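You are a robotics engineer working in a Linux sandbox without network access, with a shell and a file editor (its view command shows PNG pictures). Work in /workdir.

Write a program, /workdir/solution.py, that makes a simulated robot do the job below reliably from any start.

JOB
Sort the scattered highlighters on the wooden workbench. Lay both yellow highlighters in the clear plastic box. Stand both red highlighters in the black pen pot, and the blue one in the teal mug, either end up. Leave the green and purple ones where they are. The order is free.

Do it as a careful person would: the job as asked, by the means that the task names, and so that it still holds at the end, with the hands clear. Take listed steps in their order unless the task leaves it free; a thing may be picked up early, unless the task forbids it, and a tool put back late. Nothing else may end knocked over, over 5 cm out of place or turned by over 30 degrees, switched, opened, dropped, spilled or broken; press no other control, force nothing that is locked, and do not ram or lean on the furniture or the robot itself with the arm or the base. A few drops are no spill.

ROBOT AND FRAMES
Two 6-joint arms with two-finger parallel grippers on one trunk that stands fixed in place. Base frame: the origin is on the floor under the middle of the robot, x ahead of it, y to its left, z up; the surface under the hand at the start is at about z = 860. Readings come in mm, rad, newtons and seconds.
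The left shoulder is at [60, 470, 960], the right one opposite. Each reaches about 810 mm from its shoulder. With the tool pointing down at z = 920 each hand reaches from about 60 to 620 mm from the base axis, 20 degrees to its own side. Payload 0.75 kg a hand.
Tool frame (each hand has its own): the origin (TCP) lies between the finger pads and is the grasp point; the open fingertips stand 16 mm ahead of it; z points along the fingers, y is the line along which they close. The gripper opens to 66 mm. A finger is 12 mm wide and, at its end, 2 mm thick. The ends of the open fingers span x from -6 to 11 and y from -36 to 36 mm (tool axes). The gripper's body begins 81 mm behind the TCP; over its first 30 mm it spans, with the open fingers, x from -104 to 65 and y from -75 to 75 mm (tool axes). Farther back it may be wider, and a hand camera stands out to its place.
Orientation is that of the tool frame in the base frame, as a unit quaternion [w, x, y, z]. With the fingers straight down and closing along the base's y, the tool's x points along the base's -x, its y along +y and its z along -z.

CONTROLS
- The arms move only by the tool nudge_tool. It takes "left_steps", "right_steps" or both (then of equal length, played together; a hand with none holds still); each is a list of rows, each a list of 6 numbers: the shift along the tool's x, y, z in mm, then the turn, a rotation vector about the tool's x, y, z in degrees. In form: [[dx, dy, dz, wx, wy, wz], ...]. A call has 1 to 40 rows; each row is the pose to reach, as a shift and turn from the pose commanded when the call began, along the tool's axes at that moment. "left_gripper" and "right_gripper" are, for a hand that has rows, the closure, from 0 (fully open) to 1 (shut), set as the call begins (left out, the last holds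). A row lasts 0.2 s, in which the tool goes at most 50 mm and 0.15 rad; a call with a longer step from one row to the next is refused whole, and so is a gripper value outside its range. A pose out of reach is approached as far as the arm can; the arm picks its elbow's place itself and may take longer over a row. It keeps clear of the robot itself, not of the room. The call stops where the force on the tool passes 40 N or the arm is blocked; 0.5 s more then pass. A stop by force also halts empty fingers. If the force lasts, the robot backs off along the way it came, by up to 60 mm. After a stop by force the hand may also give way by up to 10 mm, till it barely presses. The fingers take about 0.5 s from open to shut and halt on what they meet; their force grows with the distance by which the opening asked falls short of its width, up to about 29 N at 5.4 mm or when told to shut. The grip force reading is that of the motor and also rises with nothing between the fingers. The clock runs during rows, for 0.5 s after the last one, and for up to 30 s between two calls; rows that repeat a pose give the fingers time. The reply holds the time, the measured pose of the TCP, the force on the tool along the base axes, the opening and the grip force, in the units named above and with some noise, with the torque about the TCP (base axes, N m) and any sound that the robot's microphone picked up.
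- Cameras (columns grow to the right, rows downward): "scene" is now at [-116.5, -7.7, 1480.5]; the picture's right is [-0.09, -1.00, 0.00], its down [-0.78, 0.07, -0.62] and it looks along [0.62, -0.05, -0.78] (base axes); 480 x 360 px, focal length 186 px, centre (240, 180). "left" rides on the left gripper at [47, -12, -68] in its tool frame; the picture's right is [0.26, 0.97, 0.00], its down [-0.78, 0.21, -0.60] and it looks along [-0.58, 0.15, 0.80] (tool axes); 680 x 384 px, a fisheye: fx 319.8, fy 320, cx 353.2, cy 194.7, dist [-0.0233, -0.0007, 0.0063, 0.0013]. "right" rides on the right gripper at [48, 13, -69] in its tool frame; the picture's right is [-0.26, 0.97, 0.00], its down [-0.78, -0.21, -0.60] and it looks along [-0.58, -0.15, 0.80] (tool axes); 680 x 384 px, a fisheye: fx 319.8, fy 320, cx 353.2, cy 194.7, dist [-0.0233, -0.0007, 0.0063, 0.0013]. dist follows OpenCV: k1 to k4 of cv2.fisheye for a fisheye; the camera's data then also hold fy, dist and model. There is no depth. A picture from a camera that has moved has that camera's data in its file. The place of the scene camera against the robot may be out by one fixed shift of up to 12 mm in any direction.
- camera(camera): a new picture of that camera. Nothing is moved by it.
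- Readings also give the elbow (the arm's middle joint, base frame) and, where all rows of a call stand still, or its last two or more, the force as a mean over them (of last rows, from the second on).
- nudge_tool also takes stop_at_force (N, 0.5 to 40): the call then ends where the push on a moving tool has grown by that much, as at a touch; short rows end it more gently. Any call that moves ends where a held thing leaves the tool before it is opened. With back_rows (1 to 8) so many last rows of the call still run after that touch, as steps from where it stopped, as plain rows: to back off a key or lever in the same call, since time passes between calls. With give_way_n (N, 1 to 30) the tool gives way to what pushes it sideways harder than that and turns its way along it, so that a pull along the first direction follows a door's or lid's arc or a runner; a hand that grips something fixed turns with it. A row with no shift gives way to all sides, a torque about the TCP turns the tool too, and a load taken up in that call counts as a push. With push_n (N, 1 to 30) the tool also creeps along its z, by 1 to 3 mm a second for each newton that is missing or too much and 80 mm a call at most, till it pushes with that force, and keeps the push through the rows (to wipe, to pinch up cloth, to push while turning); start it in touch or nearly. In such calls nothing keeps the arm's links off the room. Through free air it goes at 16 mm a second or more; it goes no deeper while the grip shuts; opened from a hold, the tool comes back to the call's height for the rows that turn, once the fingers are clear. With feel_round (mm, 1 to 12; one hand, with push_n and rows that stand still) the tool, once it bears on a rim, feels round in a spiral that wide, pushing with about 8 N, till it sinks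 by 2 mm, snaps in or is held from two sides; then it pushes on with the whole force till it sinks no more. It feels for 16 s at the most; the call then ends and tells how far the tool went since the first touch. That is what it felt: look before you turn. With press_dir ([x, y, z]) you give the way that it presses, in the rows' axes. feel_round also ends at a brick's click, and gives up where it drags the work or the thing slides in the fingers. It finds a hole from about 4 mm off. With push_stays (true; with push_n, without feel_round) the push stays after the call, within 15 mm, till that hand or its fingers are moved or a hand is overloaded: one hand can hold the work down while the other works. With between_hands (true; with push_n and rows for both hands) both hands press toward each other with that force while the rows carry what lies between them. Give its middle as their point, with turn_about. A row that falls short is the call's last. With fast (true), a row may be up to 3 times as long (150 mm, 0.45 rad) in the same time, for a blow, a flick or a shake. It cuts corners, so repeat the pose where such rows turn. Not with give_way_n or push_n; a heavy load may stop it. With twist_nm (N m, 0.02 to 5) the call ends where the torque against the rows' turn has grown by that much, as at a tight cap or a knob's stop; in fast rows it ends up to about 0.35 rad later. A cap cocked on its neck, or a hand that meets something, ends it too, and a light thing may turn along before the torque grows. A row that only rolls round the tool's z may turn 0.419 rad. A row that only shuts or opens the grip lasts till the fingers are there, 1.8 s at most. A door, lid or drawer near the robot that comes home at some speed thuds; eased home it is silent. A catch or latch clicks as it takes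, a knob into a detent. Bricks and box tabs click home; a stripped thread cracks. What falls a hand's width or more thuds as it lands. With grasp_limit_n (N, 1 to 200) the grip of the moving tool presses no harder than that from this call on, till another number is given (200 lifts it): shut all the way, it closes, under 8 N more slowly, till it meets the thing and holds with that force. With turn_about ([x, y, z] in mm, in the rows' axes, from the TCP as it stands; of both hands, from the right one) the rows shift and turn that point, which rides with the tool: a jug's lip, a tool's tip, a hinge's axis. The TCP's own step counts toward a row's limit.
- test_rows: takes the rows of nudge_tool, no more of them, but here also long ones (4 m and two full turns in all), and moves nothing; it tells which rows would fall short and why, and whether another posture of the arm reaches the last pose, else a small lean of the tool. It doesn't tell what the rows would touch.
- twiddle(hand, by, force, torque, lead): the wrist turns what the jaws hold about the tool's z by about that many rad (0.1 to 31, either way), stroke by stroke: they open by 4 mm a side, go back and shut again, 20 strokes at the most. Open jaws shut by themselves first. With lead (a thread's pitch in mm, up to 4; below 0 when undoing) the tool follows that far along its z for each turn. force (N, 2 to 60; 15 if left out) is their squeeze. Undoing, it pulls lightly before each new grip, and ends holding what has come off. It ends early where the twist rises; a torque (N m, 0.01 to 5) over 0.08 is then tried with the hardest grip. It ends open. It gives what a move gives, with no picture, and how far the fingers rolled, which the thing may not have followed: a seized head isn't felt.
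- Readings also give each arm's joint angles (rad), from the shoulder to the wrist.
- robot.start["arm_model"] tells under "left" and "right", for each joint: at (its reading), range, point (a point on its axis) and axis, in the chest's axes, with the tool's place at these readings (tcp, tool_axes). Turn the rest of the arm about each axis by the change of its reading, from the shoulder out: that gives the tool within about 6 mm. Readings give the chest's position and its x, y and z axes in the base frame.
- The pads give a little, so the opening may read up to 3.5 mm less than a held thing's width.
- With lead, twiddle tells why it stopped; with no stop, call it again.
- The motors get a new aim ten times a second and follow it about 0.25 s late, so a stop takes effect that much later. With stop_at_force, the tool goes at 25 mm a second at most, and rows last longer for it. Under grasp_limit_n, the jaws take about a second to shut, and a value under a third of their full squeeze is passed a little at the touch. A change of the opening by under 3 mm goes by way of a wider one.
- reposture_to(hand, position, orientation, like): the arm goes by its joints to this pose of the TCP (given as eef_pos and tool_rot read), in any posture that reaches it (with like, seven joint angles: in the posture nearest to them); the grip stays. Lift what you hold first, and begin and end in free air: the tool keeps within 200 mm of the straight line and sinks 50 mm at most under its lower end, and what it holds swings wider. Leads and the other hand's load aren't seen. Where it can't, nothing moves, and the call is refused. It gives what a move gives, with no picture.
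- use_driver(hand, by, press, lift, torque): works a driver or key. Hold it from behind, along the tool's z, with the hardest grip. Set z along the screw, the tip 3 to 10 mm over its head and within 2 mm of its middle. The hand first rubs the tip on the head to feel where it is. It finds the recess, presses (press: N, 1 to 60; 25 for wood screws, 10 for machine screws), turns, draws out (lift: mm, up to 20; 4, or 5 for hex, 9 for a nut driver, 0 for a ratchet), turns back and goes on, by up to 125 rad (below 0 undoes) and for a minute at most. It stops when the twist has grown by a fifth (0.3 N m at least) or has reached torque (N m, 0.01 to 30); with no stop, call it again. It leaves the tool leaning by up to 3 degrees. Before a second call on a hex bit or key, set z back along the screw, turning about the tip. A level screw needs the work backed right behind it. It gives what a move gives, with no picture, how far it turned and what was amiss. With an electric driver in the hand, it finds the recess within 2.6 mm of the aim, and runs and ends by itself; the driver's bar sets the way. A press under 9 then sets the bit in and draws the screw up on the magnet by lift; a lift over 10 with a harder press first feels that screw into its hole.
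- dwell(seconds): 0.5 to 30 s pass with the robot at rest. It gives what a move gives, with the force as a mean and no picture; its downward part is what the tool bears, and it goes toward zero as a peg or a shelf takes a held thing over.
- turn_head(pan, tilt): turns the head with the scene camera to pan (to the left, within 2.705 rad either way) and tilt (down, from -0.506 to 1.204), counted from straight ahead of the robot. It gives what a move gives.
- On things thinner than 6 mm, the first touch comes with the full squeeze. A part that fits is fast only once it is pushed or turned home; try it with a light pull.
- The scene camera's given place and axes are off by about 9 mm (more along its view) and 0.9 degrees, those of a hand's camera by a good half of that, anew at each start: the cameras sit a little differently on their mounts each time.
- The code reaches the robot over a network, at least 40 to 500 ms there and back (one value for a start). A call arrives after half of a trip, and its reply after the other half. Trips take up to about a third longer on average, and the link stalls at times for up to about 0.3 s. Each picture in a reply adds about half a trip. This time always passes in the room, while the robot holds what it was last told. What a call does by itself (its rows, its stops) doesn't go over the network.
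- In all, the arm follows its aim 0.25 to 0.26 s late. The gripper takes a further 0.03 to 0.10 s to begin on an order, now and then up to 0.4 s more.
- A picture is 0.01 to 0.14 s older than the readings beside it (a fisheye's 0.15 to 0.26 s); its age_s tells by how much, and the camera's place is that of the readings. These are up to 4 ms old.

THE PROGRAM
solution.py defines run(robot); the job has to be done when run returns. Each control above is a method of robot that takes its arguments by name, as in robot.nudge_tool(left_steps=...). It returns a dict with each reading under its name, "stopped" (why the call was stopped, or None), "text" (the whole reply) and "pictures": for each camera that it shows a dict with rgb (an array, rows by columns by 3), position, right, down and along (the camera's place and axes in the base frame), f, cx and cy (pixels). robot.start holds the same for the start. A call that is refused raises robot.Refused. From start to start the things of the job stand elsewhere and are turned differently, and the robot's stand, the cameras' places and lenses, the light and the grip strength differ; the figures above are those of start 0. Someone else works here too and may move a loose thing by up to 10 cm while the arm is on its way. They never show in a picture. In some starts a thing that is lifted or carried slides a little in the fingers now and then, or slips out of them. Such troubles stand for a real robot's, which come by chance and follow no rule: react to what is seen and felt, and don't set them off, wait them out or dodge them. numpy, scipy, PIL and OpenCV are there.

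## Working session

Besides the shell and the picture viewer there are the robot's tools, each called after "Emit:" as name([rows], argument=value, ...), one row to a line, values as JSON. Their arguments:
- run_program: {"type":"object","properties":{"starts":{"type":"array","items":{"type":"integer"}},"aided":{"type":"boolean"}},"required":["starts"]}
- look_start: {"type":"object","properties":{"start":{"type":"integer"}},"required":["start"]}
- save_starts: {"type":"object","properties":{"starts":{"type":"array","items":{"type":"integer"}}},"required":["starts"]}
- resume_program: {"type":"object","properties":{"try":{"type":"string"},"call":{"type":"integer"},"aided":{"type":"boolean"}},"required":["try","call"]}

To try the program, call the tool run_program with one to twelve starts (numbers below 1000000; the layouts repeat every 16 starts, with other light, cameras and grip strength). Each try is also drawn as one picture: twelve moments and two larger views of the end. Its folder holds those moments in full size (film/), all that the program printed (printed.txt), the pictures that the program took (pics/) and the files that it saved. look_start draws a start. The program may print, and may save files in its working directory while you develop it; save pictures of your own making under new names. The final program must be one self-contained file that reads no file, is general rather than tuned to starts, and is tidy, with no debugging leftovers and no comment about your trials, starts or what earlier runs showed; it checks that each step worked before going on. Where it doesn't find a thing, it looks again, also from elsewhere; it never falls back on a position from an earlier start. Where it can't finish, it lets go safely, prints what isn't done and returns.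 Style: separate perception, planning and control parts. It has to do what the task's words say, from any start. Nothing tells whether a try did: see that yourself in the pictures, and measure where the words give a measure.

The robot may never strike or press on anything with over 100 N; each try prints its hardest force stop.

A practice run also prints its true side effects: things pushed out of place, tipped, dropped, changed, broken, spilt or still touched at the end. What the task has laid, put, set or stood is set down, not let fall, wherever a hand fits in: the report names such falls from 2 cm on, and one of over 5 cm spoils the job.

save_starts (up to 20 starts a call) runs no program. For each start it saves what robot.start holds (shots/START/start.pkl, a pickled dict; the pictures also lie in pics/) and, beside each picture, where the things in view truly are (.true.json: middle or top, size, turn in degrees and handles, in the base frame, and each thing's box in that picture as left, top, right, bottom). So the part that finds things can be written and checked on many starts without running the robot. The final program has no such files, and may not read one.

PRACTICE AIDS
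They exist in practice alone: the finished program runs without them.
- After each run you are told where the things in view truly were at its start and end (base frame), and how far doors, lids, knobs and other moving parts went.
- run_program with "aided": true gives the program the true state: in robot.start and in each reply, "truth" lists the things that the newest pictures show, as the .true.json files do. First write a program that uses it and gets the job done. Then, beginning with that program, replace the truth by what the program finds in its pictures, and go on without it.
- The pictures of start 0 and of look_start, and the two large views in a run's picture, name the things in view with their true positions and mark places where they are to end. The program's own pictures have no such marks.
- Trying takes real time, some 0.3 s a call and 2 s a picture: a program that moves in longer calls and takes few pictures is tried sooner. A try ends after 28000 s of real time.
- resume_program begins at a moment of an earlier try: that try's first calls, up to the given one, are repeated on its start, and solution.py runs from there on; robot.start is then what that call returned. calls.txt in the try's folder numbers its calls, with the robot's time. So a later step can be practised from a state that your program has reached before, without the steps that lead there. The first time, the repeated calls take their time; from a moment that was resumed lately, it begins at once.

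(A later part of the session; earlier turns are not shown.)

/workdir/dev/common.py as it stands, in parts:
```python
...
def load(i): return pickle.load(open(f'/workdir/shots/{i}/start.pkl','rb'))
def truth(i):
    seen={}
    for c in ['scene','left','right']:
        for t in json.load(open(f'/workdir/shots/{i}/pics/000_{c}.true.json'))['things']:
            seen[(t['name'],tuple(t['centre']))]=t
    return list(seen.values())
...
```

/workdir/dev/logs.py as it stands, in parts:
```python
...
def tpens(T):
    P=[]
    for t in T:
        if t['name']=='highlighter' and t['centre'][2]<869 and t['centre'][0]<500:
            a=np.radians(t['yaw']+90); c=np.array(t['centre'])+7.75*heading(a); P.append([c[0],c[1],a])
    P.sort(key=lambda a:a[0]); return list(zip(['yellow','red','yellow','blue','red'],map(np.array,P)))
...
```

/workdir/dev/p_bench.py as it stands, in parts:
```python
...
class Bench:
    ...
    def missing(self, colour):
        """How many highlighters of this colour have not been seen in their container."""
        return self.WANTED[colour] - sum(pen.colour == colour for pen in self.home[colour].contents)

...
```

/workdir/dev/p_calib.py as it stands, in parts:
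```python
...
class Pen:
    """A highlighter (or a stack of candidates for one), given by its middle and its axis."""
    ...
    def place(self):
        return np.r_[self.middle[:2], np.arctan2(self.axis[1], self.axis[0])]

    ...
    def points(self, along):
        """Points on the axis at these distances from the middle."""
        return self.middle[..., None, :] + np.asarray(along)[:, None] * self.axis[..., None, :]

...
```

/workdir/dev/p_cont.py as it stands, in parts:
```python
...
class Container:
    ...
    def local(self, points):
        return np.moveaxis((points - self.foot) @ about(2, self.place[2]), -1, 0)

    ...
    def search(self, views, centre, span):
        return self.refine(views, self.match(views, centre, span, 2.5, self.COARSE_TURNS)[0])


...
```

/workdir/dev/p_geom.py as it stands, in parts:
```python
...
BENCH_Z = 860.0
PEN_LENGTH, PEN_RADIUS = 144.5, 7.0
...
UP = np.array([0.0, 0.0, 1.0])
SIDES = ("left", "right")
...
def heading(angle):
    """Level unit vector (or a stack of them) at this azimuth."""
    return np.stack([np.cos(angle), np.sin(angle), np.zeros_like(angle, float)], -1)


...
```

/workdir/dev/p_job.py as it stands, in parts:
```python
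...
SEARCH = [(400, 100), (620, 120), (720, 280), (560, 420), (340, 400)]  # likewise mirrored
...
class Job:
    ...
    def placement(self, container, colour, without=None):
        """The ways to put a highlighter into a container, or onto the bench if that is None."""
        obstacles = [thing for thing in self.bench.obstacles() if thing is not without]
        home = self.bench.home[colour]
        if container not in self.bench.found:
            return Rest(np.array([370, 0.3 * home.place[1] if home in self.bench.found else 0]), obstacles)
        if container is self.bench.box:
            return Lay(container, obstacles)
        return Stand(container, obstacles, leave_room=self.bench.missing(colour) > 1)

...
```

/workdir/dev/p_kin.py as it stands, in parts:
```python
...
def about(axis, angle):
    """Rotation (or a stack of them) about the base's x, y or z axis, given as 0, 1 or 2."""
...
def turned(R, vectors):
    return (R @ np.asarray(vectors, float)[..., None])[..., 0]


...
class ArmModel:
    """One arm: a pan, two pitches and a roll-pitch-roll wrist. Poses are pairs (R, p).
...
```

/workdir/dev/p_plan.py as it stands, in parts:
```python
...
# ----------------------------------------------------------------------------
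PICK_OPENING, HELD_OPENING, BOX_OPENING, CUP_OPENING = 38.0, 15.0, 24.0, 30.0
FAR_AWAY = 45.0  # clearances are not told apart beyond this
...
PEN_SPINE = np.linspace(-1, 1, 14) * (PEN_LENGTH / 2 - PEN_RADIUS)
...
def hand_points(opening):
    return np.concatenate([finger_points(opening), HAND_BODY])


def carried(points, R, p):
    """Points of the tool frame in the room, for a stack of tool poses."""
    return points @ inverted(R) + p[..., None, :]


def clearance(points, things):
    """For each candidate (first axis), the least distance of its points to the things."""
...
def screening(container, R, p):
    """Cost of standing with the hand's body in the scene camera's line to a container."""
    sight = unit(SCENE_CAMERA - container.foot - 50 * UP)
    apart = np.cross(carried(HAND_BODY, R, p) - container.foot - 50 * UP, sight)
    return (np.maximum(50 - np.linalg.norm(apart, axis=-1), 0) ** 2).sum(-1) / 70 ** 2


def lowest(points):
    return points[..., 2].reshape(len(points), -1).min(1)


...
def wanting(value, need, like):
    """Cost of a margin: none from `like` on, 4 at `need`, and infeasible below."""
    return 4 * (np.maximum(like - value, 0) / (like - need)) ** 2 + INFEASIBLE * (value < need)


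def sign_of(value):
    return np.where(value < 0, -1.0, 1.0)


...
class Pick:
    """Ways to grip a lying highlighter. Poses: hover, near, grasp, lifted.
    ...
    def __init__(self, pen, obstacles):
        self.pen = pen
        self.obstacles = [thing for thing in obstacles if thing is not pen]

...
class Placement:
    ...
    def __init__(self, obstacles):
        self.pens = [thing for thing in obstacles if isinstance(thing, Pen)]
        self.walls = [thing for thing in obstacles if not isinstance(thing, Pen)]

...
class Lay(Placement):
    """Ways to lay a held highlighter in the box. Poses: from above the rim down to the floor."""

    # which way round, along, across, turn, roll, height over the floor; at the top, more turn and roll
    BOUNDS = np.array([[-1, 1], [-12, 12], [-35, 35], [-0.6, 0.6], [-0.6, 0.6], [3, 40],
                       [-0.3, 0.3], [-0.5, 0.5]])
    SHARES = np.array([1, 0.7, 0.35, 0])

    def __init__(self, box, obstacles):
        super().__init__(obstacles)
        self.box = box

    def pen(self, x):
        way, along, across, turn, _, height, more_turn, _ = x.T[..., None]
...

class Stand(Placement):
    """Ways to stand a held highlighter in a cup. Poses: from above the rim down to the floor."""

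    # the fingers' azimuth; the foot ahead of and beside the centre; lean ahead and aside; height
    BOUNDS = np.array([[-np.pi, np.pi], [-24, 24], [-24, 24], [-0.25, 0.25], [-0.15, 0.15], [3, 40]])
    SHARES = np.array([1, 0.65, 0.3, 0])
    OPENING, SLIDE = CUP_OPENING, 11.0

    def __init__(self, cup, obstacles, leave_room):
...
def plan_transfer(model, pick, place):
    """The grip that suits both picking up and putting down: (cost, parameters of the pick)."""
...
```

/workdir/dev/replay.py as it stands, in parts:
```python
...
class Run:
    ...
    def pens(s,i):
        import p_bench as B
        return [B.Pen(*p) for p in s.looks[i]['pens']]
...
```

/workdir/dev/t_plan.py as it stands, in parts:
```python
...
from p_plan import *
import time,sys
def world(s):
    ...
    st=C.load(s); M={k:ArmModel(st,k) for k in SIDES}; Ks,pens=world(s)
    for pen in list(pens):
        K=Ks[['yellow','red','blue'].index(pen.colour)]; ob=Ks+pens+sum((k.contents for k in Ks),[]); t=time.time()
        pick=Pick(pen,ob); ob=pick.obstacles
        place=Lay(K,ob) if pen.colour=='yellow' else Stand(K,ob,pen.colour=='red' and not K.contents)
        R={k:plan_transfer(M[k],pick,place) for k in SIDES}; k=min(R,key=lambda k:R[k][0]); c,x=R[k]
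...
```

View /workdir/runs/008_start8/film.png

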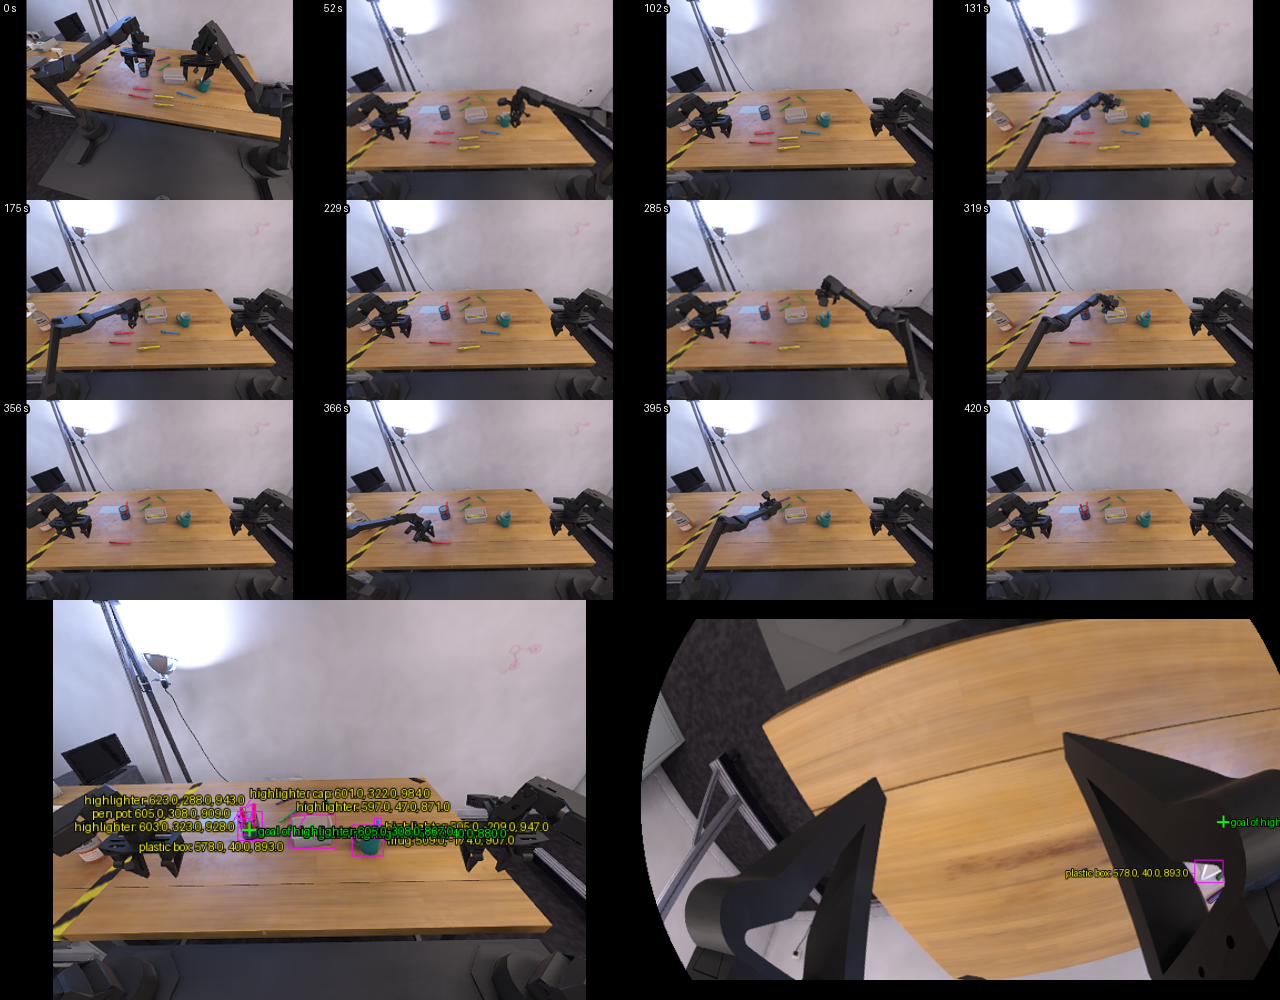

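```bash
cd /workdir; ls runs/014_start8/pics; cat runs/008_start8/notes.txt | head -120 | cut -c1-200; df -h /workdir | tail -1; du -sh runs
```

```text
086_scene.json
086_scene.png
089_left.json
089_left.png
091_left.json
091_left.png
  pic 5 scene
    locate plastic box scene [571.0, 31.0, 1.71] 0.73
    locate pen pot scene [588.5, 295.0, 0.0] 0.8
    locate mug scene [506.0, -203.5, 0.0] 0.56
  pic 7 left
  pic 9 left
  pic 11 left
  pic 13 left
  pic 15 left
  pic 17 left
  pic 19 left
  pic 21 left
  pic 24 right
  pic 26 right
  pic 28 right
  pic 30 right
  pic 32 right
  pic 34 right
  pic 36 right
  pic 38 right
agreement 0.8 [('red', [421.7, 270.3, 1.6]), ('red', [342.4, 280.1, -1.6]), ('yellow', [372.2, 90.1, 1.6]), ('yellow', [299.7, 79.9, 1.7]), ('blue', [419.8, -72.5, -1.7]), ('green', [872.2, -17.0, -2.
  pic 40 scene
    locate plastic box scene [577.5, 38.5, 1.71] 0.74
    locate pen pot scene [601.0, 307.5, 0.0] 0.75
    locate mug scene [507.5, -198.5, 0.0] 0.56
  pic 42 left
  pic 44 scene
    plastic box False 0.74 0.74 0.0 0.74
    pen pot False 0.75 0.75 0.0 0.75
    mug False 0.56 0.56 1.0 0.56
    in plastic box purple 0.82
contents plastic box [('purple', [561.0, 51.0, 874.0], [0.07, 1.0, 0.0])]
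  pic 45 scene
    plastic box False 0.74 0.74 0.0 0.74
    pen pot False 0.75 0.75 0.0 0.75
    mug False 0.56 0.56 0.0 0.56
    patch yellow [373.49, 88.66, 1.67] 0.99
    patch yellow [302.48, 77.28, 1.66] 0.93
    patch red [418.45, 264.97, 1.66] 1.0
    patch red [342.66, 280.43, 1.5] 1.0
    patch blue [420.55, -74.61, 1.42] 0.89
plan yellow [372.17, 90.08, 1.64] left 4.12 [[0.16, -0.19, 0.21, 14.75, -0.04]]
  pic 47 scene
    plastic box True 0.17 0.17 2.31 0.74
    pen pot True 0.61 0.61 0.0 0.75
    mug True 0.49 0.49 1.41 0.56
  pic 48 left
  pen 0.89 [0.23, 0.1, 0.0] 0.4
  pic 50 scene
    plastic box True 0.41 0.41 1.5 0.74
    pen pot True 0.67 0.67 0.0 0.75
    mug True 0.56 0.56 1.0 0.56
  pic 51 left
  pen 0.93 [-0.41, 1.57, 0.0] 1.67
    touch 1 [1.11, 0.02, 0.37] -1.4
    touch 4 [1.51, 0.22, 0.15] 8.9
    eased [1.94, -0.43, 2.8] -2.1
  grip [2.14, -0.52, 3.89] 12.0 [-14.51, 2.51, 17.09] [-0.98, 0.01, 0.2] [[-14.42, 0.0, 13.45]]
place Lay 2.64 [[-0.48, -1.36, -5.0, -0.32, 0.42, 10.41, -0.18, 0.1]]
  pic 59 scene
    plastic box True 0.48 0.48 1.0 0.74
    pen pot True 0.35 0.35 4.12 0.75
    mug True 0.51 0.51 1.41 0.56
  pic 60 left
  held 12.0 0.64 [2.64, 0.0, -1.86] [0.0, 0.0, 0.01] 3.64
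  sight True
  pic 62 scene
    plastic box True 0.42 0.42 1.0 0.74
    pen pot True 0.42 0.42 2.5 0.75
    mug True 0.56 0.56 0.0 0.56
  pic 63 left
  held 12.0 0.63 [0.31, 0.0, -1.27] [0.01, 0.0, 0.04] 4.37
  down [-0.81, 1.47, -1.07]
  pic 65 left
  pic 66 scene
  pic 72 left
  pic 74 scene
    plastic box False 0.69 0.69 1.0 0.74
    pen pot False 0.75 0.75 0.0 0.75
    mug False 0.55 0.55 0.0 0.56
    in plastic box purple 0.8
    in plastic box yellow 1.0
contents plastic box [('purple', [559.0, 37.0, 874.0], [0.08, 1.0, 0.0]), ('yellow', [585.0, 39.0, 874.0], [0.14, 0.99, 0.0])]
  pic 75 scene
    plastic box False 0.69 0.69 1.0 0.74
    pen pot False 0.75 0.75 0.0 0.75
    mug False 0.56 0.56 0.0 0.56
    patch yellow [299.96, 77.84, 1.73] 0.95
    patch red [418.77, 265.34, 1.68] 1.0
    patch red [342.19, 281.22, 1.49] 1.0
    patch blue [421.21, -74.39, 1.43] 0.89
plan red [421.7, 270.32, 1.63] left 2.15 [[0.97, -0.24, 0.26, 48.11, -0.01]]
  pic 77 scene
    plastic box True 0.7 0.7 1.0 0.74
    pen pot True 0.14 0.29 35.79 0.75
    mug True 0.55 0.55 0.0 0.56
  pic 78 left
  pen 1.0 [0.07, -1.52, 0.0] 2.23
  pic 80 scene
    plastic box True 0.69 0.69 1.0 0.74
    pen pot True 0.16 0.28 145.35 0.75
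    mug True 0.56 0.56 0.0 0.56
  pic 81 left
  pen 1.0 [0.33, -0.25, 0.0] 0.51
    touch 1 [-0.3, 0.69, -0.26] 5.7
    touch 4 [0.2, 0.67, -1.74] 7.6
    touch 7 [0.4, 0.63, -1.79] 15.1
    eased [0.2, 0.72, -1.38] -5.2
  grip [0.2, 0.63, -0.89] 11.2 [-46.13, 0.63, 21.88] [-0.97, 0.01, 0.26] [[-46.52, 0.0, 22.87]]
place Stand 1.86 [[-0.91, 9.77, -0.03, 0.11, 0.0, 3.34]]
  pic 89 scene
    plastic box True 0.69 0.69 1.0 0.74
    pen pot True 0.74 0.74 0.0 0.75
    mug True 0.51 0.51 1.0 0.56
  pic 90 left
  held 11.2 0.82 [-0.97, 0.0, 0.83] [-0.01, 0.0, -0.03] 3.0
  sight True
  pic 92 scene
    plastic box True 0.69 0.69 1.0 0.74
    pen pot True 0.7 0.7 1.0 0.75
/dev/vda        252G  1.8G   80G   3% /
408M	runs
```

View /workdir/runs/014_start8/pics/091_left.png

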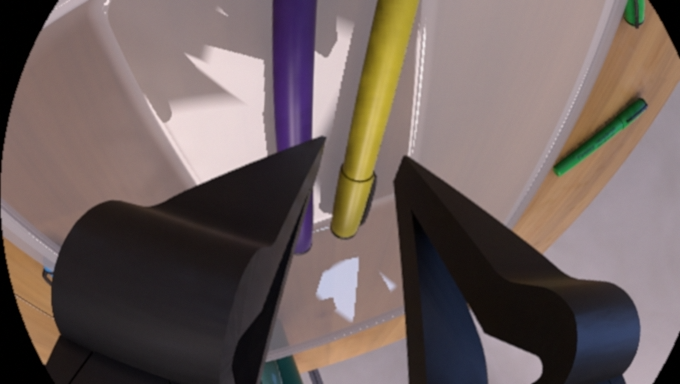

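```bash
cd /workdir/dev; cat x_cap.py; ls /workdir/runs/0{09,10,11,12,13}_start8/pics; cat logs.py common.py replay.py
```

```text
import numpy as np
from PIL import Image
from scipy.spatial.transform import Rotation
def run(robot):
    q=robot.start['left_tool_rot']; R=Rotation.from_quat([*q[1:],q[0]]).as_matrix()
    def show(tag,r):
        c=robot.camera(camera='left')
        Image.fromarray(np.asarray(c['pictures']['left']['rgb']).astype(np.uint8)).save(f'my_{tag}.png')
        print(tag,r['left_eef_pos'],r['left_ft_force'],r['left_gripper_width'],sorted((t['name'][-3:],[round(x) for x in t['centre']],round(t['yaw'])) for t in c['truth'] if 'highl' in t['name'] and t['centre'][0]<330))
    def move(d,n,**k): return robot.nudge_tool(left_steps=[[*(R.T@np.array(d)*(i+1)/n).tolist(),0,0,0] for i in range(n)],**k)
    show('low',move([0,0,-DOWN],3))
    show('open',move([0,0,0],4,left_gripper=1-24/66))
DOWN=-12
/workdir/runs/009_start8/pics:
191_left.json
191_left.png

/workdir/runs/010_start8/pics:
189_scene.json
189_scene.png
190_left.json
190_left.png

/workdir/runs/011_start8/pics:
190_scene.json
190_scene.png
192_left.json
192_left.png
194_left.json
194_left.png

/workdir/runs/012_start8/pics:
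178_left.json
178_left.png
180_left.json
180_left.png

/workdir/runs/013_start8/pics:
190_scene.json
190_scene.png
194_left.json
194_left.png
196_left.json
196_left.png
import pickle, glob, numpy as np
import common as C
from p_geom import *
np.set_printoptions(precision=1,suppress=True,linewidth=200)
def load(run): return pickle.load(open(f'/workdir/runs/{run}/log.pkl','rb'))
def pics(log):
    """(camera, picture, last readings, truth)"""
    last=None
    for i,(n,k,r) in enumerate(log):
        if n=='camera': yield k['camera'],r['pictures'][k['camera']],last,r.get('truth')
        elif 'left_eef_pos' in r: last=r
def tpens(T):
    P=[]
    for t in T:
        if t['name']=='highlighter' and t['centre'][2]<869 and t['centre'][0]<500:
            a=np.radians(t['yaw']+90); c=np.array(t['centre'])+7.75*heading(a); P.append([c[0],c[1],a])
    P.sort(key=lambda a:a[0]); return list(zip(['yellow','red','yellow','blue','red'],map(np.array,P)))
def u8(v): return np.clip(v.rgb,0,255).astype(np.uint8).copy()
S5=[0,2,3,4,7,8,9,11,12,13,14,15]
import pickle, json, numpy as np, cv2
from scipy.spatial.transform import Rotation as Rot
def load(i): return pickle.load(open(f'/workdir/shots/{i}/start.pkl','rb'))
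def truth(i):
    seen={}
    for c in ['scene','left','right']:
        for t in json.load(open(f'/workdir/shots/{i}/pics/000_{c}.true.json'))['things']:
            seen[(t['name'],tuple(t['centre']))]=t
    return list(seen.values())
def true_pens(things):
    out=[]
    caps=[np.array(t['centre']) for t in things if t['name']=='highlighter cap']
    for t in things:
        if t['name']=='highlighter':
            c=np.array(t['centre'])
            for k in caps:
                if 52<np.linalg.norm(k-c)<60:
                    u=(k-c)/np.linalg.norm(k-c); 
                    if abs(u[2])<0.1:
                        u[2]=0.01; k=k.copy(); k[2]=868.
                    out.append((c-64.5*u,k+24*u))
    return out
def camR(p):
    R=np.stack([p['right'],p['down'],p['along']],1); return Rot.from_matrix(R).as_matrix()
def projc(p,X):
    X=np.atleast_2d(X)
    if 'dist' in p and p.get('model')=='fisheye':
        r=np.hypot(X[:,0],X[:,1])+1e-9; th=np.arctan2(r,X[:,2]); k=p['dist']
        td=th*(1+k[0]*th**2+k[1]*th**4+k[2]*th**6+k[3]*th**8)
        return np.stack([p['cx']+p['f']*td*X[:,0]/r,p['cy']+p['fy']*td*X[:,1]/r],1)
    return np.stack([p['cx']+p['f']*X[:,0]/X[:,2],p['cy']+p['f']*X[:,1]/X[:,2]],1)
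def proj(p,X,R=None,t=None):
    R=camR(p) if R is None else R; t=np.array(p['position']) if t is None else t
    return projc(p,(np.atleast_2d(X)-t)@R)
def raysc(p,uv):
    uv=np.atleast_2d(uv).astype(float)
    if p.get('model')=='fisheye':
        x=(uv[:,0]-p['cx'])/p['f']; y=(uv[:,1]-p['cy'])/p['fy']; td=np.hypot(x,y)+1e-12; th=td.copy(); k=p['dist']
        for _ in range(8): th=td/(1+k[0]*th**2+k[1]*th**4+k[2]*th**6+k[3]*th**8)
        return np.stack([np.sin(th)*x/td,np.sin(th)*y/td,np.cos(th)],1)
    d=np.stack([(uv[:,0]-p['cx'])/p['f'],(uv[:,1]-p['cy'])/p['f'],np.ones(len(uv))],1)
    return d/np.linalg.norm(d,axis=1,keepdims=True)
def q2R(q): return Rot.from_quat([q[1],q[2],q[3],q[0]]).as_matrix()
def save(name,img,s=1):
    if s!=1: img=cv2.resize(img,None,fx=s,fy=s,interpolation=cv2.INTER_CUBIC if s>1 else cv2.INTER_AREA)
    cv2.imwrite(name,img[:,:,::-1] if img.ndim==3 else img)
"""Replay a run's own solution.py against its log; keeps light-weight records of every look."""
import sys,pickle,numpy as np,cv2,importlib.util,os,copy,io,contextlib
class Done(BaseException): pass
class Fake:
    class Refused(Exception): pass
    def __init__(s,start,log): s.start=start; s._log=log; s.log=[]
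    def __getattr__(s,n):
        def g(**k):
            i=len(s.log)
            if i>=len(s._log) or s._log[i][0]!=n: raise Done()
            s.log.append(s._log[i]); return s._log[i][2]
        return g
def replay(run):
    cache=f'/tmp/rep_{run}.pkl'
    start,log=pickle.load(open(f'/workdir/runs/{run}/log.pkl','rb'))
    if os.path.exists(f'/workdir/runs/{run}/looks.pkl'): return start,log,pickle.load(open(f'/workdir/runs/{run}/looks.pkl','rb'))
    if os.path.exists(cache): return start,log,pickle.load(open(cache,'rb'))
    os.chdir('/tmp')
    spec=importlib.util.spec_from_file_location('sol',f'/workdir/runs/{run}/solution.py'); m=importlib.util.module_from_spec(spec); spec.loader.exec_module(m)
    f=Fake(start,log); job=m.Job(f); looks={}
    look=job.look
    def look2(arm=None):
        v=look(arm)
        looks[len(f.log)-1]=dict(name=v.name,q={a.side:a.q.copy() for a in job.arms},pens=[(p.colour,p.middle.copy(),p.axis.copy()) for p in job.bench.pens],
            places=[None if c.place is None else c.place.copy() for c in job.bench.containers])
        return v
    job.look=look2
    try: job.run()
    except Done: print('diverged at',len(f.log))
    out=dict(looks=looks,errors={k:v.copy() for k,v in job.calibration.errors.items()})
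    pickle.dump(out,open(cache,'wb')); os.chdir('/workdir/dev')
    return start,log,out
class Run:
    def __init__(s,run):
        import p_bench as B
        s.start,s.log,o=replay(run); s.looks=o['looks']; s.extra=o
        s.models={k:B.ArmModel(s.start,k) for k in B.SIDES}; s.cal=B.Calibration(s.models)
        for k,v in o['errors'].items(): s.cal.errors[k][:]=v
    def view(s,i):
        l=s.looks[i]; return s.cal.view(l['name'],s.log[i][2]['pictures'][l['name']],l['q'].get(l['name']))
    def pens(s,i):
        import p_bench as B
        return [B.Pen(*p) for p in s.looks[i]['pens']]
    def raw(s,i): return np.asarray(s.log[i][2]['pictures'][s.looks[i]['name']]['rgb']).astype(np.uint8)
def draw_pen(im,view,pen,col=(255,255,255),tf=lambda p:p):
    pts=pen.points(np.linspace(-72.25,72.25,12)); side=np.cross(pen.axis,pen.middle-view.t); side/=np.linalg.norm(side)
    o=np.r_[pts+7*side,(pts-7*side)[::-1]]
    cv2.polylines(im,[(tf(view.pixels(o))*16).round().astype(np.int32)],True,col,1,cv2.LINE_AA,4)
def tile(R,i,pens=None,label=''):
    v=R.view(i); im=R.raw(i).copy(); tf=lambda p:p
    if v.name=='scene':
        im=cv2.resize(im[140:268,127:354],(681,384),interpolation=cv2.INTER_CUBIC)[:,:680].copy(); tf=lambda p:(p-[127,140]+0.5)*3-0.5
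    for p in (R.pens(i) if pens is None else pens): draw_pen(im,v,p,tf=tf)
    cv2.putText(im,f'{i} {v.name} {label}',(5,20),0,0.6,(255,255,0),2); return im
def sheet(tiles,cols=2,scale=1):
    tiles=list(tiles)
    while len(tiles)%cols: tiles.append(0*tiles[0])
    im=np.vstack([np.hstack(tiles[i:i+cols]) for i in range(0,len(tiles),cols)])[...,::-1]
    cv2.imwrite('/tmp/m.png',cv2.resize(im,None,fx=scale,fy=scale,interpolation=cv2.INTER_AREA))
if __name__=='__main__':
    R=Run(sys.argv[1]); t=[tile(R,int(a)) for a in sys.argv[2:]]; sheet(t,2 if len(t)<5 else 3,1 if len(t)<5 else 0.7)
```

```bash
cd /workdir/dev; cat > t_slot.py <<'E'
from t_plan import *
import p_plan
class L2(Lay):
    OPENING=20.0
    def pen(self,x):
        way, along, across, turn, _, height, more_turn, _ = x.T[..., None]
        box, floor = self.box, self.box.FLOOR + PEN_RADIUS + height
        inward = 1 - 0.5 * self.SHARES
        middle = np.stack([along * inward, across * inward, floor + (box.TOP + 24 - floor) * self.SHARES - BENCH_Z], -1)
        axis = sign_of(way)[..., None] * heading(box.place[2] + turn + more_turn * self.SHARES)
        return Pen(None, box.foot + turned(about(2, box.place[2]), middle), axis)
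    def cost(self,x,R,p):
        spine = self.pen(x).points(PEN_SPINE)
        hand = carried(hand_points(self.OPENING), R, p)
        at_rim = spine[:, 1] * [1, 1, 0] + (self.box.TOP - 3) * UP
        return (wanting(clearance(at_rim, [self.box]) - PEN_RADIUS, 3, 12)
                + wanting(clearance(spine[:, 2:], [self.box]) - PEN_RADIUS, -3, 0) / 2
                + wanting(clearance(hand, self.walls), 1, 10)
                + wanting(lowest(hand[:, 3]) - self.box.FLOOR, -3, 0))
for s in map(int,sys.argv[1:]):
    st=C.load(s); M={k:ArmModel(st,k) for k in SIDES}; Ks,pens=world(s)
    pen=pens[0]; K=Ks[0]; ob=Ks+pens
    pu=K.contents[0]; loc=K.local(pu.middle); tu=(np.arctan2(pu.axis[1],pu.axis[0])-K.place[2]+np.pi/2)%np.pi-np.pi/2
    print(s,'box',K.place[:2],round(np.degrees(K.place[2])%360),'purple',loc[:2],round(tu,2))
    for k in SIDES:
        row=[]
        for a in (-35,-25,-15,-5,5,15,25,35):
            pick=Pick(pen,ob); place=L2(K,pick.obstacles); place.BOUNDS=Lay.BOUNDS.copy(); place.BOUNDS[2]=a; place.BOUNDS[5]=3; place.BOUNDS[3]=[-.25,.25]; place.BOUNDS[1]=[-2,2]
            row.append(min(plan_transfer(M[k],pick,place)[0],99))
        print('    ',k[0],np.round(row,1),flush=True)
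E
(OMP_NUM_THREADS=1 python t_slot.py 0 1 2 3 4 5 6 7 > /tmp/a.txt & OMP_NUM_THREADS=1 python t_slot.py 8 9 10 11 12 13 14 15 > /tmp/b.txt; wait); cat /tmp/a.txt /tmp/b.txt
```

```text
0 box [588.  -6.] 0 purple [  0.58 -14.61] -0.21
     l [ 9.1  6.2  4.9  5.   6.2 99.  99.  99. ]
     r [99.  99.   7.6  5.   4.1  4.3  5.1  7. ]
1 box [538.  -6.] 0 purple [  0.58 -14.61] -0.21
     l [ 3.9  1.3  0.9  0.8  1.2  2.1  5.2 99. ]
     r [99.   3.4  1.5  0.5  0.7  0.7  0.7  2.8]
2 box [556. -87.] 6 purple [  0.12 -15.04] -0.23
     l [99 99 99 99 99 99 99 99]
     r [0.7 0.1 0.  0.  0.  0.  0.1 0.5]
3 box [557.  29.] 348 purple [  0.26 -15.56] -0.23
     l [2.3 1.4 0.8 0.5 0.3 0.7 1.5 3.1]
     r [99.  99.  99.   8.2  5.8  5.3  5.4  8.4]
4 box [553. -45.] 359 purple [ -0.19 -14.75] -0.21
     l [ 9.   6.8  5.1  5.9  7.1 99.  99.  99. ]
     r [3.9 1.3 0.6 0.1 0.2 0.4 0.6 1. ]
5 box [558.  -7.] 182 purple [  0.1  -15.36] -0.21
     l [99.  99.   4.5  2.7  2.   2.6  3.4  5.9]
     r [ 3.8  1.8  1.2  1.2  1.4  2.5  4.4 99. ]
6 box [525. -40.] 4 purple [ -0.41 -15.22] -0.23
     l [ 6.   3.8  2.5  2.9  4.   7.3 99.  99. ]
     r [2.  0.4 0.1 0.  0.  0.  0.2 0.8]
7 box [523.  -7.] 89 purple [ -0.19 -14.75] -0.21
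     l [ 3.4  2.9  2.1  1.5  2.   2.3  3.8 99. ]
     r [2.1 0.7 0.4 0.3 0.2 1.1 2.1 4.2]
8 box [578.  40.] 278 purple [ -0.34 -14.77] -0.23
     l [9.6 4.  1.9 0.9 1.  0.8 1.3 3.9]
     r [99.  99.  99.  99.  99.  10.3 99.  99. ]
9 box [545. -79.] 90 purple [  0.58 -15.61] -0.21
     l [99.  99.  10.6 99.  99.  99.  99.  99. ]
     r [0.4 0.  0.  0.  0.  0.  0.3 1.9]
10 box [550. -39.] 89 purple [ -0.22 -14.88] -0.23
     l [ 8.   5.8  5.   4.6  5.7 99.  99.  99. ]
     r [1.1 0.2 0.2 0.3 0.2 1.  2.1 5.7]
11 box [532.  12.] 186 purple [  0.12 -15.04] -0.23
     l [99.   3.3  1.5  0.5  0.3  0.2  0.3  2.1]
     r [3.3 2.  0.9 1.  1.  1.6 3.9 9.2]
12 box [556. -53.] 179 purple [ -0.19 -14.75] -0.21
     l [99.  99.  99.  99.   6.9  6.9  8.  10.8]
     r [1.2 0.4 0.3 0.1 0.1 0.5 1.4 3.7]
13 box [562. -11.] 353 purple [  0.23 -15.61] -0.21
     l [ 5.7  4.5  3.2  3.   2.9  4.2  6.9 99. ]
     r [99.   7.   3.8  1.9  1.6  1.8  2.1  4.6]
14 box [564. -79.] 358 purple [  0.04 -14.88] -0.21
     l [99 99 99 99 99 99 99 99]
     r [1.6 0.4 0.1 0.  0.  0.1 0.4 0.8]
15 box [556. -21.] 190 purple [  0.23 -14.53] -0.21
     l [99.  99.  99.   6.3  4.4  4.1  4.7  8.1]
     r [2.4 1.5 1.2 0.7 0.5 1.  2.  3.7]
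```

```bash
cd /workdir/dev; cat > t_mv.py <<'E'
import re,glob,sys,numpy as np,common as C
from logs import tpens
for f in sorted(glob.glob(f'/workdir/runs/{sys.argv[1]}*/notes.txt')):
    s=int(f.split('start')[1].split('/')[0]); T=tpens(C.truth(s%16)); out=[]
    for l in open(f):
        if l.startswith('plan'):
            c=l.split()[1]; p=np.array(eval(re.search(r'\[.*?\]',l).group()))
            out.append((c[0],round(min(np.linalg.norm(p[:2]-q[:2]) for k,q in T if k==c))))
    print(f.split('/')[3],out,[l.strip()[:60] for l in open(f) if re.search('MOVED|TROUBLE|SLIP|SEARCH',l)])
E
python t_mv.py 007; python t_mv.py 008; cat /workdir/runs/008_start9/printed.txt; head -c 600 /workdir/runs/008_start9/calls.txt; ls /workdir/runs/002_start5 /workdir/runs/003_start5 /workdir/runs/004_start5
```

```text
007_start1 [('y', 5), ('r', 5), ('b', 11), ('y', 4), ('r', 5)] ['TROUBLE the red highlighter has slid in the fingers 15.0', 'MOVED mug [502.5, -230.5, 0.0]', 'TROUBLE the red highlighter has slid in the fingers 14.7']
007_start2 [('y', 4), ('r', 5), ('b', 6), ('y', 4), ('r', 5), ('r', 4)] ['TROUBLE something is under the fingers 38.0']
007_start3 [('y', 3), ('r', 3), ('b', 2), ('y', 3), ('r', 3)] ['MOVED mug [619.0, -183.5, 0.0]']
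007_start4 [('y', 4), ('r', 5), ('b', 6), ('y', 3), ('r', 5)] ['MOVED mug [599.0, -374.5, 0.0]', 'TROUBLE the red highlighter has slid in the fingers 15.1', 'TROUBLE the red highlighter has slid in the fingers 15.1', 'MOVED mug [587.5, -373.5, 0.0]']
007_start5 [('y', 7), ('r', 8), ('b', 5), ('y', 6), ('r', 8)] ['TROUBLE the red highlighter has slid in the fingers 14.8']
007_start6 [('y', 2), ('r', 1), ('b', 2), ('y', 2), ('r', 1)] []
008_start10 [('y', 8), ('r', 9), ('b', 9), ('y', 8), ('r', 9)] ['MOVED mug [687.5, -215.5, 0.0]']
008_start11 [('y', 3), ('r', 3), ('b', 5), ('y', 2), ('r', 3)] []
008_start12 [('y', 4), ('r', 5), ('b', 6), ('y', 5), ('r', 4)] []
008_start13 [('y', 3), ('r', 5), ('b', 3), ('y', 3), ('r', 4)] []
008_start14 [('y', 3), ('r', 4), ('b', 4), ('y', 3), ('r', 4)] []
008_start15 [('y', 5), ('r', 6), ('b', 6), ('y', 4), ('r', 5)] []
008_start7 [('y', 4), ('r', 5), ('b', 6), ('y', 4), ('r', 5)] []
008_start8 [('y', 4), ('r', 3), ('b', 4), ('y', 3), ('r', 3)] []
008_start9 [('y', 2), ('r', 1), ('b', 3), ('y', 2), ('r', 1)] []
{'yellow': 0, 'red': 0, 'blue': 0}
1 0.9 s reposture_to
2 2.0 s reposture_to
3 5.5 s nudge_tool
4 8.8 s nudge_tool
5 10.4 s turn_head
6 10.8 s camera
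7 14.7 s nudge_tool
8 15.0 s camera
9 18.7 s nudge_tool
10 19.0 s camera
11 22.3 s nudge_tool
12 22.6 s camera
13 26.7 s nudge_tool
14 27.1 s camera
15 31.1 s nudge_tool
16 31.5 s camera
17 35.2 s nudge_tool
18 35.5 s camera
19 38.8 s nudge_tool
20 39.1 s camera
21 42.4 s nudge_tool
22 42.8 s camera
23 47.6 s nudge_tool
24 50.9 s nudge_tool
25 51.2 s camera
26 54.9 s nudge_tool
27 55.2 s camera
28 58.5 s nudge_tool
29 58.8 s camera
30 62.9 s nudge_tool
31 63.3 s camera
32 67.3 s n/workdir/runs/002_start5:
calls.txt
film.png
printed.txt
solution.py

/workdir/runs/003_start5:
calls.txt
film.png
printed.txt
solution.py

/workdir/runs/004_start5:
calls.txt
film.png
printed.txt
solution.py
```

```bash
cd /workdir/runs; for r in 007_start1 007_start3 007_start4 008_start10; do echo $r; grep -E "locate mug" $r/notes.txt; grep -B2 "MOVED" $r/notes.txt; done; cat ../dev/notes.txt | head
```

```text
007_start1
    pen pot False 0.66 0.66 0.0
    mug False 0.49 0.49 5.1
    MOVED mug [502.5, -230.5, 0.0]
007_start3
    pen pot False 0.62 0.62 1.0
    mug False 0.43 0.43 5.0
    MOVED mug [619.0, -183.5, 0.0]
007_start4
    pen pot False 0.71 0.71 1.41
    mug False 0.35 0.35 6.58
    MOVED mug [599.0, -374.5, 0.0]
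--
    pen pot False 0.62 0.62 1.5
    mug False 0.33 0.33 11.54
    MOVED mug [587.5, -373.5, 0.0]
008_start10
    locate mug scene [651.5, -197.5, 0.0] 0.54
    locate mug scene [669.0, -206.5, 0.0] 0.52
    pen pot False 0.69 0.69 1.41 0.75
    mug False 0.3 0.34 20.57 0.52
    MOVED mug [687.5, -215.5, 0.0]
```

```bash
cd /workdir/runs; python - <<'E'
import glob,re,numpy as np
rows=[]
for f in sorted(glob.glob('008*/notes.txt')):
    L=[l.strip() for l in open(f)]
    t=[]
    for l in L:
        v=lambda:eval(re.search(r'\[.*?\]',l).group())
        if l.startswith('touch'): t.append((v()[2],float(l.split()[-1])))
        if l.startswith('eased'): e=(v()[2],float(l.split()[-1]))
        if l.startswith('grip'): print(f[:11],' '.join('%5.1f/%3.0f'%a for a in t).ljust(40),'eased %+.1f/%3.0f'%(e[0]-t[-1][0],e[1]),'grip %+.1f'%(v()[2]-t[-1][0]),l.split(']')[1].split()[0]); t=[]
print([eval(re.search(r'\[.*?\]',l).group())[2] for f in sorted(glob.glob('008*/notes.txt')) for l in open(f) if l.strip().startswith('down')])
E
```

```text
008_start10   0.4/ 10   0.3/ 13                      eased +0.3/ -2 grip +0.8 11.8
008_start10   1.1/  6  -2.2/  8  -2.2/ 14            eased -0.1/ -2 grip +0.2 11.6
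008_start10   2.5/ 16   2.6/ 19                      eased +0.3/ -3 grip +0.4 11.4
008_start10   1.4/  1   1.1/ 11                      eased +1.1/ -9 grip +3.3 12.2
008_start10  -0.7/  6  -3.4/  9  -3.5/ 15            eased -0.0/ -5 grip +0.4 15.0
008_start11  -0.7/  7  -2.0/ 10  -2.1/ 12            eased -0.2/ -7 grip +0.7 13.3
008_start11   0.0/  6  -2.7/  7  -3.8/ 11  -3.8/ 16  eased -0.1/ -8 grip +0.5 14.9
008_start11   1.4/ 11   1.4/ 17                      eased +0.3/ -7 grip +1.2 11.4
008_start11  -2.1/  7  -2.2/ 13                      eased -0.1/ -7 grip +0.7 11.6
008_start11  -0.2/  7  -3.6/ 10  -3.6/ 16            eased -0.1/ -8 grip +1.2 14.7
008_start12   1.7/ 11   1.8/ 16                      eased +2.4/ -5 grip +3.2 11.6
008_start12   0.7/ 10   0.5/  7                      eased -0.2/ -7 grip +0.4 15.1
008_start12   1.1/  9   1.0/ 17                      eased -0.1/ -7 grip +0.2 14.9
008_start12  -0.1/ 11  -0.2/ 18                      eased +0.1/ -2 grip +0.1 11.8
008_start12  -0.3/  6  -2.8/ 10  -2.9/ 14            eased +1.1/ -7 grip +1.6 14.8
008_start13  -0.4/  9  -0.5/ 15                      eased +0.0/ -3 grip +0.6 11.3
008_start13  -0.7/  6  -3.4/  8  -3.7/ 14            eased +0.4/ -6 grip +0.9 15.0
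008_start13   1.0/  6  -0.2/ 10   0.0/ 17            eased +1.6/ -8 grip +2.1 11.2
008_start13  -0.8/ 11  -0.7/  6                      eased +0.0/ -4 grip +0.3 11.9
008_start13  -0.8/  6  -0.8/ 12                      eased +0.3/ -8 grip +0.8 10.9
008_start14   0.6/ 10   0.4/ 13                      eased +0.1/ -3 grip +0.6 11.5
008_start14   0.0/ 11   0.1/  6                      eased +6.2/ -4 grip +6.6 11.0
008_start14   1.8/ 13   1.9/ 19                      eased +0.1/ -6 grip +0.5 14.7
008_start14  -0.1/ 11  -0.1/ 14                      eased +0.9/ -7 grip +1.6 11.9
008_start14  -2.5/  6  -2.8/  7                      eased +0.1/ -4 grip +0.9 14.8
008_start15  -0.3/  6  -1.7/  8  -1.8/ 15            eased +1.1/ -7 grip +2.2 11.7
008_start15   3.6/  6  -0.3/  5  -2.3/ 12  -2.4/ 14  eased +0.6/ -6 grip +1.3 11.6
008_start15  -0.1/  8  -0.3/ 13                      eased +0.1/ -5 grip +1.0 11.3
008_start15  -1.8/  3  -1.9/  5                      eased +0.2/ -2 grip +0.6 14.9
008_start15  -0.8/  6  -2.8/ 11  -3.0/ 14            eased +0.7/ -7 grip +1.2 11.3
008_start7/   1.4/ 12   1.4/  8                      eased +0.1/ -3 grip +0.4 14.8
008_start7/  -1.9/ 10  -2.0/ 15                      eased +0.1/ -4 grip +0.3 15.2
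008_start7/   2.7/ 18   2.6/ 20                      eased +0.5/ -7 grip +0.7 11.3
008_start7/   1.5/ 12   1.5/ 16                      eased +0.3/ -5 grip +0.7 11.3
008_start7/  -0.7/  2  -0.8/ 12                      eased +1.5/ -7 grip +2.0 14.7
008_start8/   0.4/ -1   0.1/  9                      eased +2.6/ -2 grip +3.7 12.0
008_start8/  -0.3/  6  -1.7/  8  -1.8/ 15            eased +0.4/ -5 grip +0.9 11.2
008_start8/   3.7/ 13   3.7/ 12                      eased +0.3/ -5 grip +0.8 11.6
008_start8/  -0.7/ 13  -0.7/ 20                      eased +0.2/ -2 grip +1.1 12.5
008_start8/  -0.7/  8  -4.2/  7  -5.5/ 15  -5.6/ 23  eased +0.9/ -9 grip +1.9 14.7
008_start9/   0.7/ 11   0.5/ 16                      eased +0.6/ -7 grip +1.4 11.6
008_start9/   3.6/  5  -1.6/  4  -2.8/ -1  -2.9/ 12  eased +0.9/ -5 grip +1.9 11.3
008_start9/   1.0/ 17   1.0/ 21                      eased +0.1/ -4 grip +0.7 11.2
008_start9/   2.0/  7   0.4/  8   0.3/ 16            eased +0.2/ -4 grip +0.7 12.1
008_start9/  -1.2/  6  -3.8/  6  -4.1/ 14            eased +0.6/ -6 grip +1.3 15.0
[0.91, 3.58, 1.17, -0.79, 1.02, -0.52, 0.53, 0.97, -0.54, -0.46, 0.1, 0.83, 3.38, -1.35, -1.32, 0.72, 11.36, -0.27, -0.75, -0.16, 0.9, -0.48, -1.12, 1.26, 0.2, -0.24, 0.39, 1.16, -0.79, -2.02, 2.81, 3.95, 1.87, -1.93, 4.86, -1.07, 1.88, 2.55, -0.52, 4.94, 1.39, -1.09, 0.89, 0.38, 0.51]
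```

```bash
cd /workdir/dev; cp -r /workdir/dev /workdir/dev_008 ; python - <<'E'
import re
def sub(f,a,b):
    s=open(f).read(); assert s.count(a)==1,(f,a,s.count(a)); open(f,'w').write(s.replace(a,b))
sub('p_plan.py','38.0, 15.0, 24.0, 30.0','38.0, 15.0, 21.0, 30.0')
sub('p_plan.py','''    BOUNDS = np.array([[-1, 1], [-12, 12], [-35, 35], [-0.6, 0.6], [-0.6, 0.6], [3, 40],
                       [-0.3, 0.3], [-0.5, 0.5]])''','''    BOUNDS = np.array([[-1, 1], [-4, 4], [-37, 37], [-0.5, 0.5], [-0.6, 0.6], [1, 26],
                       [-0.3, 0.3], [-0.5, 0.5]])''')
sub('p_plan.py','''    def __init__(self, box, obstacles):
        super().__init__(obstacles)
        self.box = box
''','''    def __init__(self, box, obstacles, leave_room):
        super().__init__(obstacles)
        self.box, self.leave_room = box, leave_room
''')
s=open('p_plan.py').read()
a=s.index("        return (wanting(clearance(at_rim"); b=s.index("class Stand")
s=s[:a]+'''        cost = (wanting(clearance(at_rim, [self.box]) - PEN_RADIUS, 3, 12)
                + wanting(clearance(spine[:, 2:], [self.box]) - PEN_RADIUS, -4, 0) / 2
                + wanting(clearance(spine[:, 3], self.pens) - PEN_RADIUS, -5, 3)
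                + wanting(clearance(hand, self.walls), 1, 11)
                + wanting(clearance(hand[:, 3], self.pens), -6, 3)
                + wanting(lowest(hand[:, 3]) - self.box.FLOOR, -3, 1) / 2
                + screening(self.box, R[:, 0], p[:, 0]) + 8 * np.log1p((x[:, 5] / 7) ** 2))
        if self.leave_room:  # the next one is to fit in between
            cost += (np.maximum(FAR_AWAY - 7 - clearance(spine[:, 3, 6:8], self.pens), 0) / 7) ** 2
        return cost


'''+s[b:]
open('p_plan.py','w').write(s)
sub('p_job.py','''        if container is self.bench.box:
            return Lay(container, obstacles)
        return Stand(container, obstacles, leave_room=self.bench.missing(colour) > 1)''','''        kind = Lay if container is self.bench.box else Stand
        return kind(container, obstacles, leave_room=self.bench.missing(colour) > 1)''')
sub('t_plan.py',"Lay(K,ob) if","Lay(K,ob,len(K.contents)==1) if")
sub('t_plan.py',"    for pen in list(pens):","    for pen in [p for p in pens if p.colour=='yellow'][::-1] if os.environ.get('Y') else list(pens):")
sub('t_plan.py',"import time,sys","import time,sys,os")
E
(Y=1 OMP_NUM_THREADS=1 python t_plan.py 0 1 2 3 4 5 6 7 > /tmp/a.txt & Y=1 OMP_NUM_THREADS=1 python t_plan.py 8 9 10 11 12 13 14 15 > /tmp/b.txt; wait); cat /tmp/a.txt /tmp/b.txt
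```

```text
0 y r [28, 17] 7.6 [1 1] [ 0.51 17.05 -0.02] [ 0.35  2.45 29.45  0.22  0.4   3.59  0.15  0.14] t6.0
0 y r [17, 14] 13.2 [1 1] [ 0.46 17.86 -0.02] [ 0.96 -2.67 17.67  0.18  0.35  9.2   0.19  0.17] t5.2
1 y r [14, 5] 4.0 [1 1] [ 0.32 32.39 -0.  ] [ 0.71  1.51 30.99  0.23  0.3   2.57  0.13  0.1 ] t6.3
1 y r [12, 10] 8.4 [1 1] [ 0.36 -4.53 -0.06] [1.   0.12 9.27 0.02 0.33 5.11 0.28 0.21] t6.0
2 y r [113, 4] 3.9 [ 1 -1] [ 0.05  9.76 -0.01] [ 0.59  0.04 27.55 -0.25  0.34  2.74 -0.1   0.49] t6.4
2 y r [115, 2] 1.9 [1 1] [ 0.21 18.12  0.  ] [ 0.07  0.38  6.97 -0.27  0.15  1.32  0.03  0.49] t4.6
3 y l [7, 10] 4.0 [-1  1] [ 0.38 15.93  0.02] [ 0.45 -0.05 24.68  0.14  0.01  1.   -0.28 -0.25] t6.6
3 y l [11, 17] 6.1 [-1  1] [ 0.43 11.95  0.01] [  0.96  -2.77 -34.81  -0.17  -0.18   2.14   0.09  -0.32] t5.7
4 y r [28, 3] 2.3 [1 1] [ 0.23 27.54  0.02] [ 0.65  0.47 31.95  0.16  0.28  1.95  0.16  0.13] t5.5
4 y r [18, 7] 6.0 [ 1 -1] [  0.34 -14.18   0.  ] [ 0.84  0.76 10.99  0.01  0.34  3.33  0.27  0.44] t6.8
5 y l [10, 15] 7.8 [-1 -1] [ 0.31 40.72 -0.02] [-0.42  0.18 28.06 -0.25 -0.41  4.76 -0.14 -0.28] t5.1
5 y l [5, 7] 4.0 [-1  1] [ 0.48 12.04 -0.01] [-0.75  1.91  6.15 -0.19 -0.2   2.43 -0.26 -0.18] t4.8
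6 y r [18, 3] 1.9 [1 1] [ 0.15 32.04 -0.05] [ 0.45 -0.1  30.91  0.18  0.24  1.6   0.07  0.12] t5.1
6 y r [14, 8] 6.4 [1 1] [ 0.14 -3.53 -0.06] [ 0.24 -0.05  9.15 -0.    0.36  2.96 -0.12  0.34] t5.9
7 y r [16, 10] 3.9 [1 1] [ 0.37 17.35  0.04] [ 0.75  0.04 24.52  0.14 -0.02  1.    0.26 -0.34] t6.3
7 y r [10, 5] 4.3 [1 1] [ 0.31 28.91 -0.01] [  0.64   0.5  -35.97  -0.14  -0.24   2.16   0.29  -0.28] t6.0
8 y l [8, 114] 6.7 [-1 -1] [ 0.37 27.03  0.  ] [ 0.5  -1.71 30.66  0.14  0.28  2.17  0.13  0.05] t6.1
8 y l [9, 115] 7.6 [-1  1] [ 0.28 11.99  0.01] [ 0.64 -0.46  9.45 -0.02  0.36  2.82 -0.3   0.15] t7.0
9 y r [36, 5] 4.0 [1 1] [ 0.47 -9.25  0.04] [ 0.25  0.19 24.54  0.02  0.12  1.14  0.19 -0.44] t5.8
9 y r [27, 5] 4.7 [1 1] [ 0.29 20.94 -0.01] [ 0.8  -0.06  0.96 -0.14 -0.02  1.01  0.05 -0.18] t4.9
10 y r [23, 5] 3.7 [1 1] [ 0.41 14.9  -0.04] [ 0.7  -0.26 25.65  0.14 -0.01  1.    0.3  -0.35] t5.7
10 y r [17, 12] 11.9 [ 1 -1] [ 0.15 21.16 -0.  ] [ 0.27  0.94  0.42  0.3  -0.34  9.05  0.12 -0.1 ] t5.9
11 y l [3, 11] 2.4 [-1  1] [ 0.3  22.95 -0.03] [-0.22  1.02 26.01 -0.3  -0.28  2.07 -0.09 -0.24] t6.8
11 y l [6, 12] 5.9 [-1 -1] [ 0.24 28.31 -0.08] [-0.12  0.05  3.18 -0.17 -0.2   3.07 -0.1  -0.39] t7.1
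12 y r [13, 9] 4.6 [1 1] [  0.56 -13.63   0.03] [-0.2   0.79 23.82 -0.1  -0.05  1.    0.29  0.37] t6.6
12 y r [14, 4] 3.6 [1 1] [ 0.42  4.07 -0.01] [-0.89 -0.13  3.86 -0.17  0.15  2.13  0.23  0.31] t5.0
13 y r [20, 10] 6.5 [ 1 -1] [ 0.23 38.47  0.05] [ 0.76  0.78 31.02  0.1   0.47  3.8   0.26  0.5 ] t5.6
13 y r [11, 10] 7.6 [1 1] [ 0.23 26.59  0.  ] [ 0.22  0.8  11.67  0.01  0.4   4.3   0.25  0.28] t5.2
14 y r [112, 3] 2.1 [ 1 -1] [ 0.22 32.52  0.07] [ 0.65 -0.01 30.54  0.2   0.15  1.75  0.18  0.47] t5.6
14 y r [121, 7] 5.9 [-1 -1] [  0.27 -14.83   0.01] [ 0.05 -0.07  7.72 -0.01  0.28  2.88  0.3   0.32] t5.5
15 y l [12, 13] 10.0 [-1 -1] [ 0.39 31.72  0.08] [-0.92 -1.61 20.85 -0.17 -0.48  4.9  -0.26 -0.28] t6.2
15 y r [16, 8] 5.5 [1 1] [ 0.31 10.    0.05] [-0.24 -0.03  2.25 -0.2   0.25  2.14  0.01  0.35] t6.2
```

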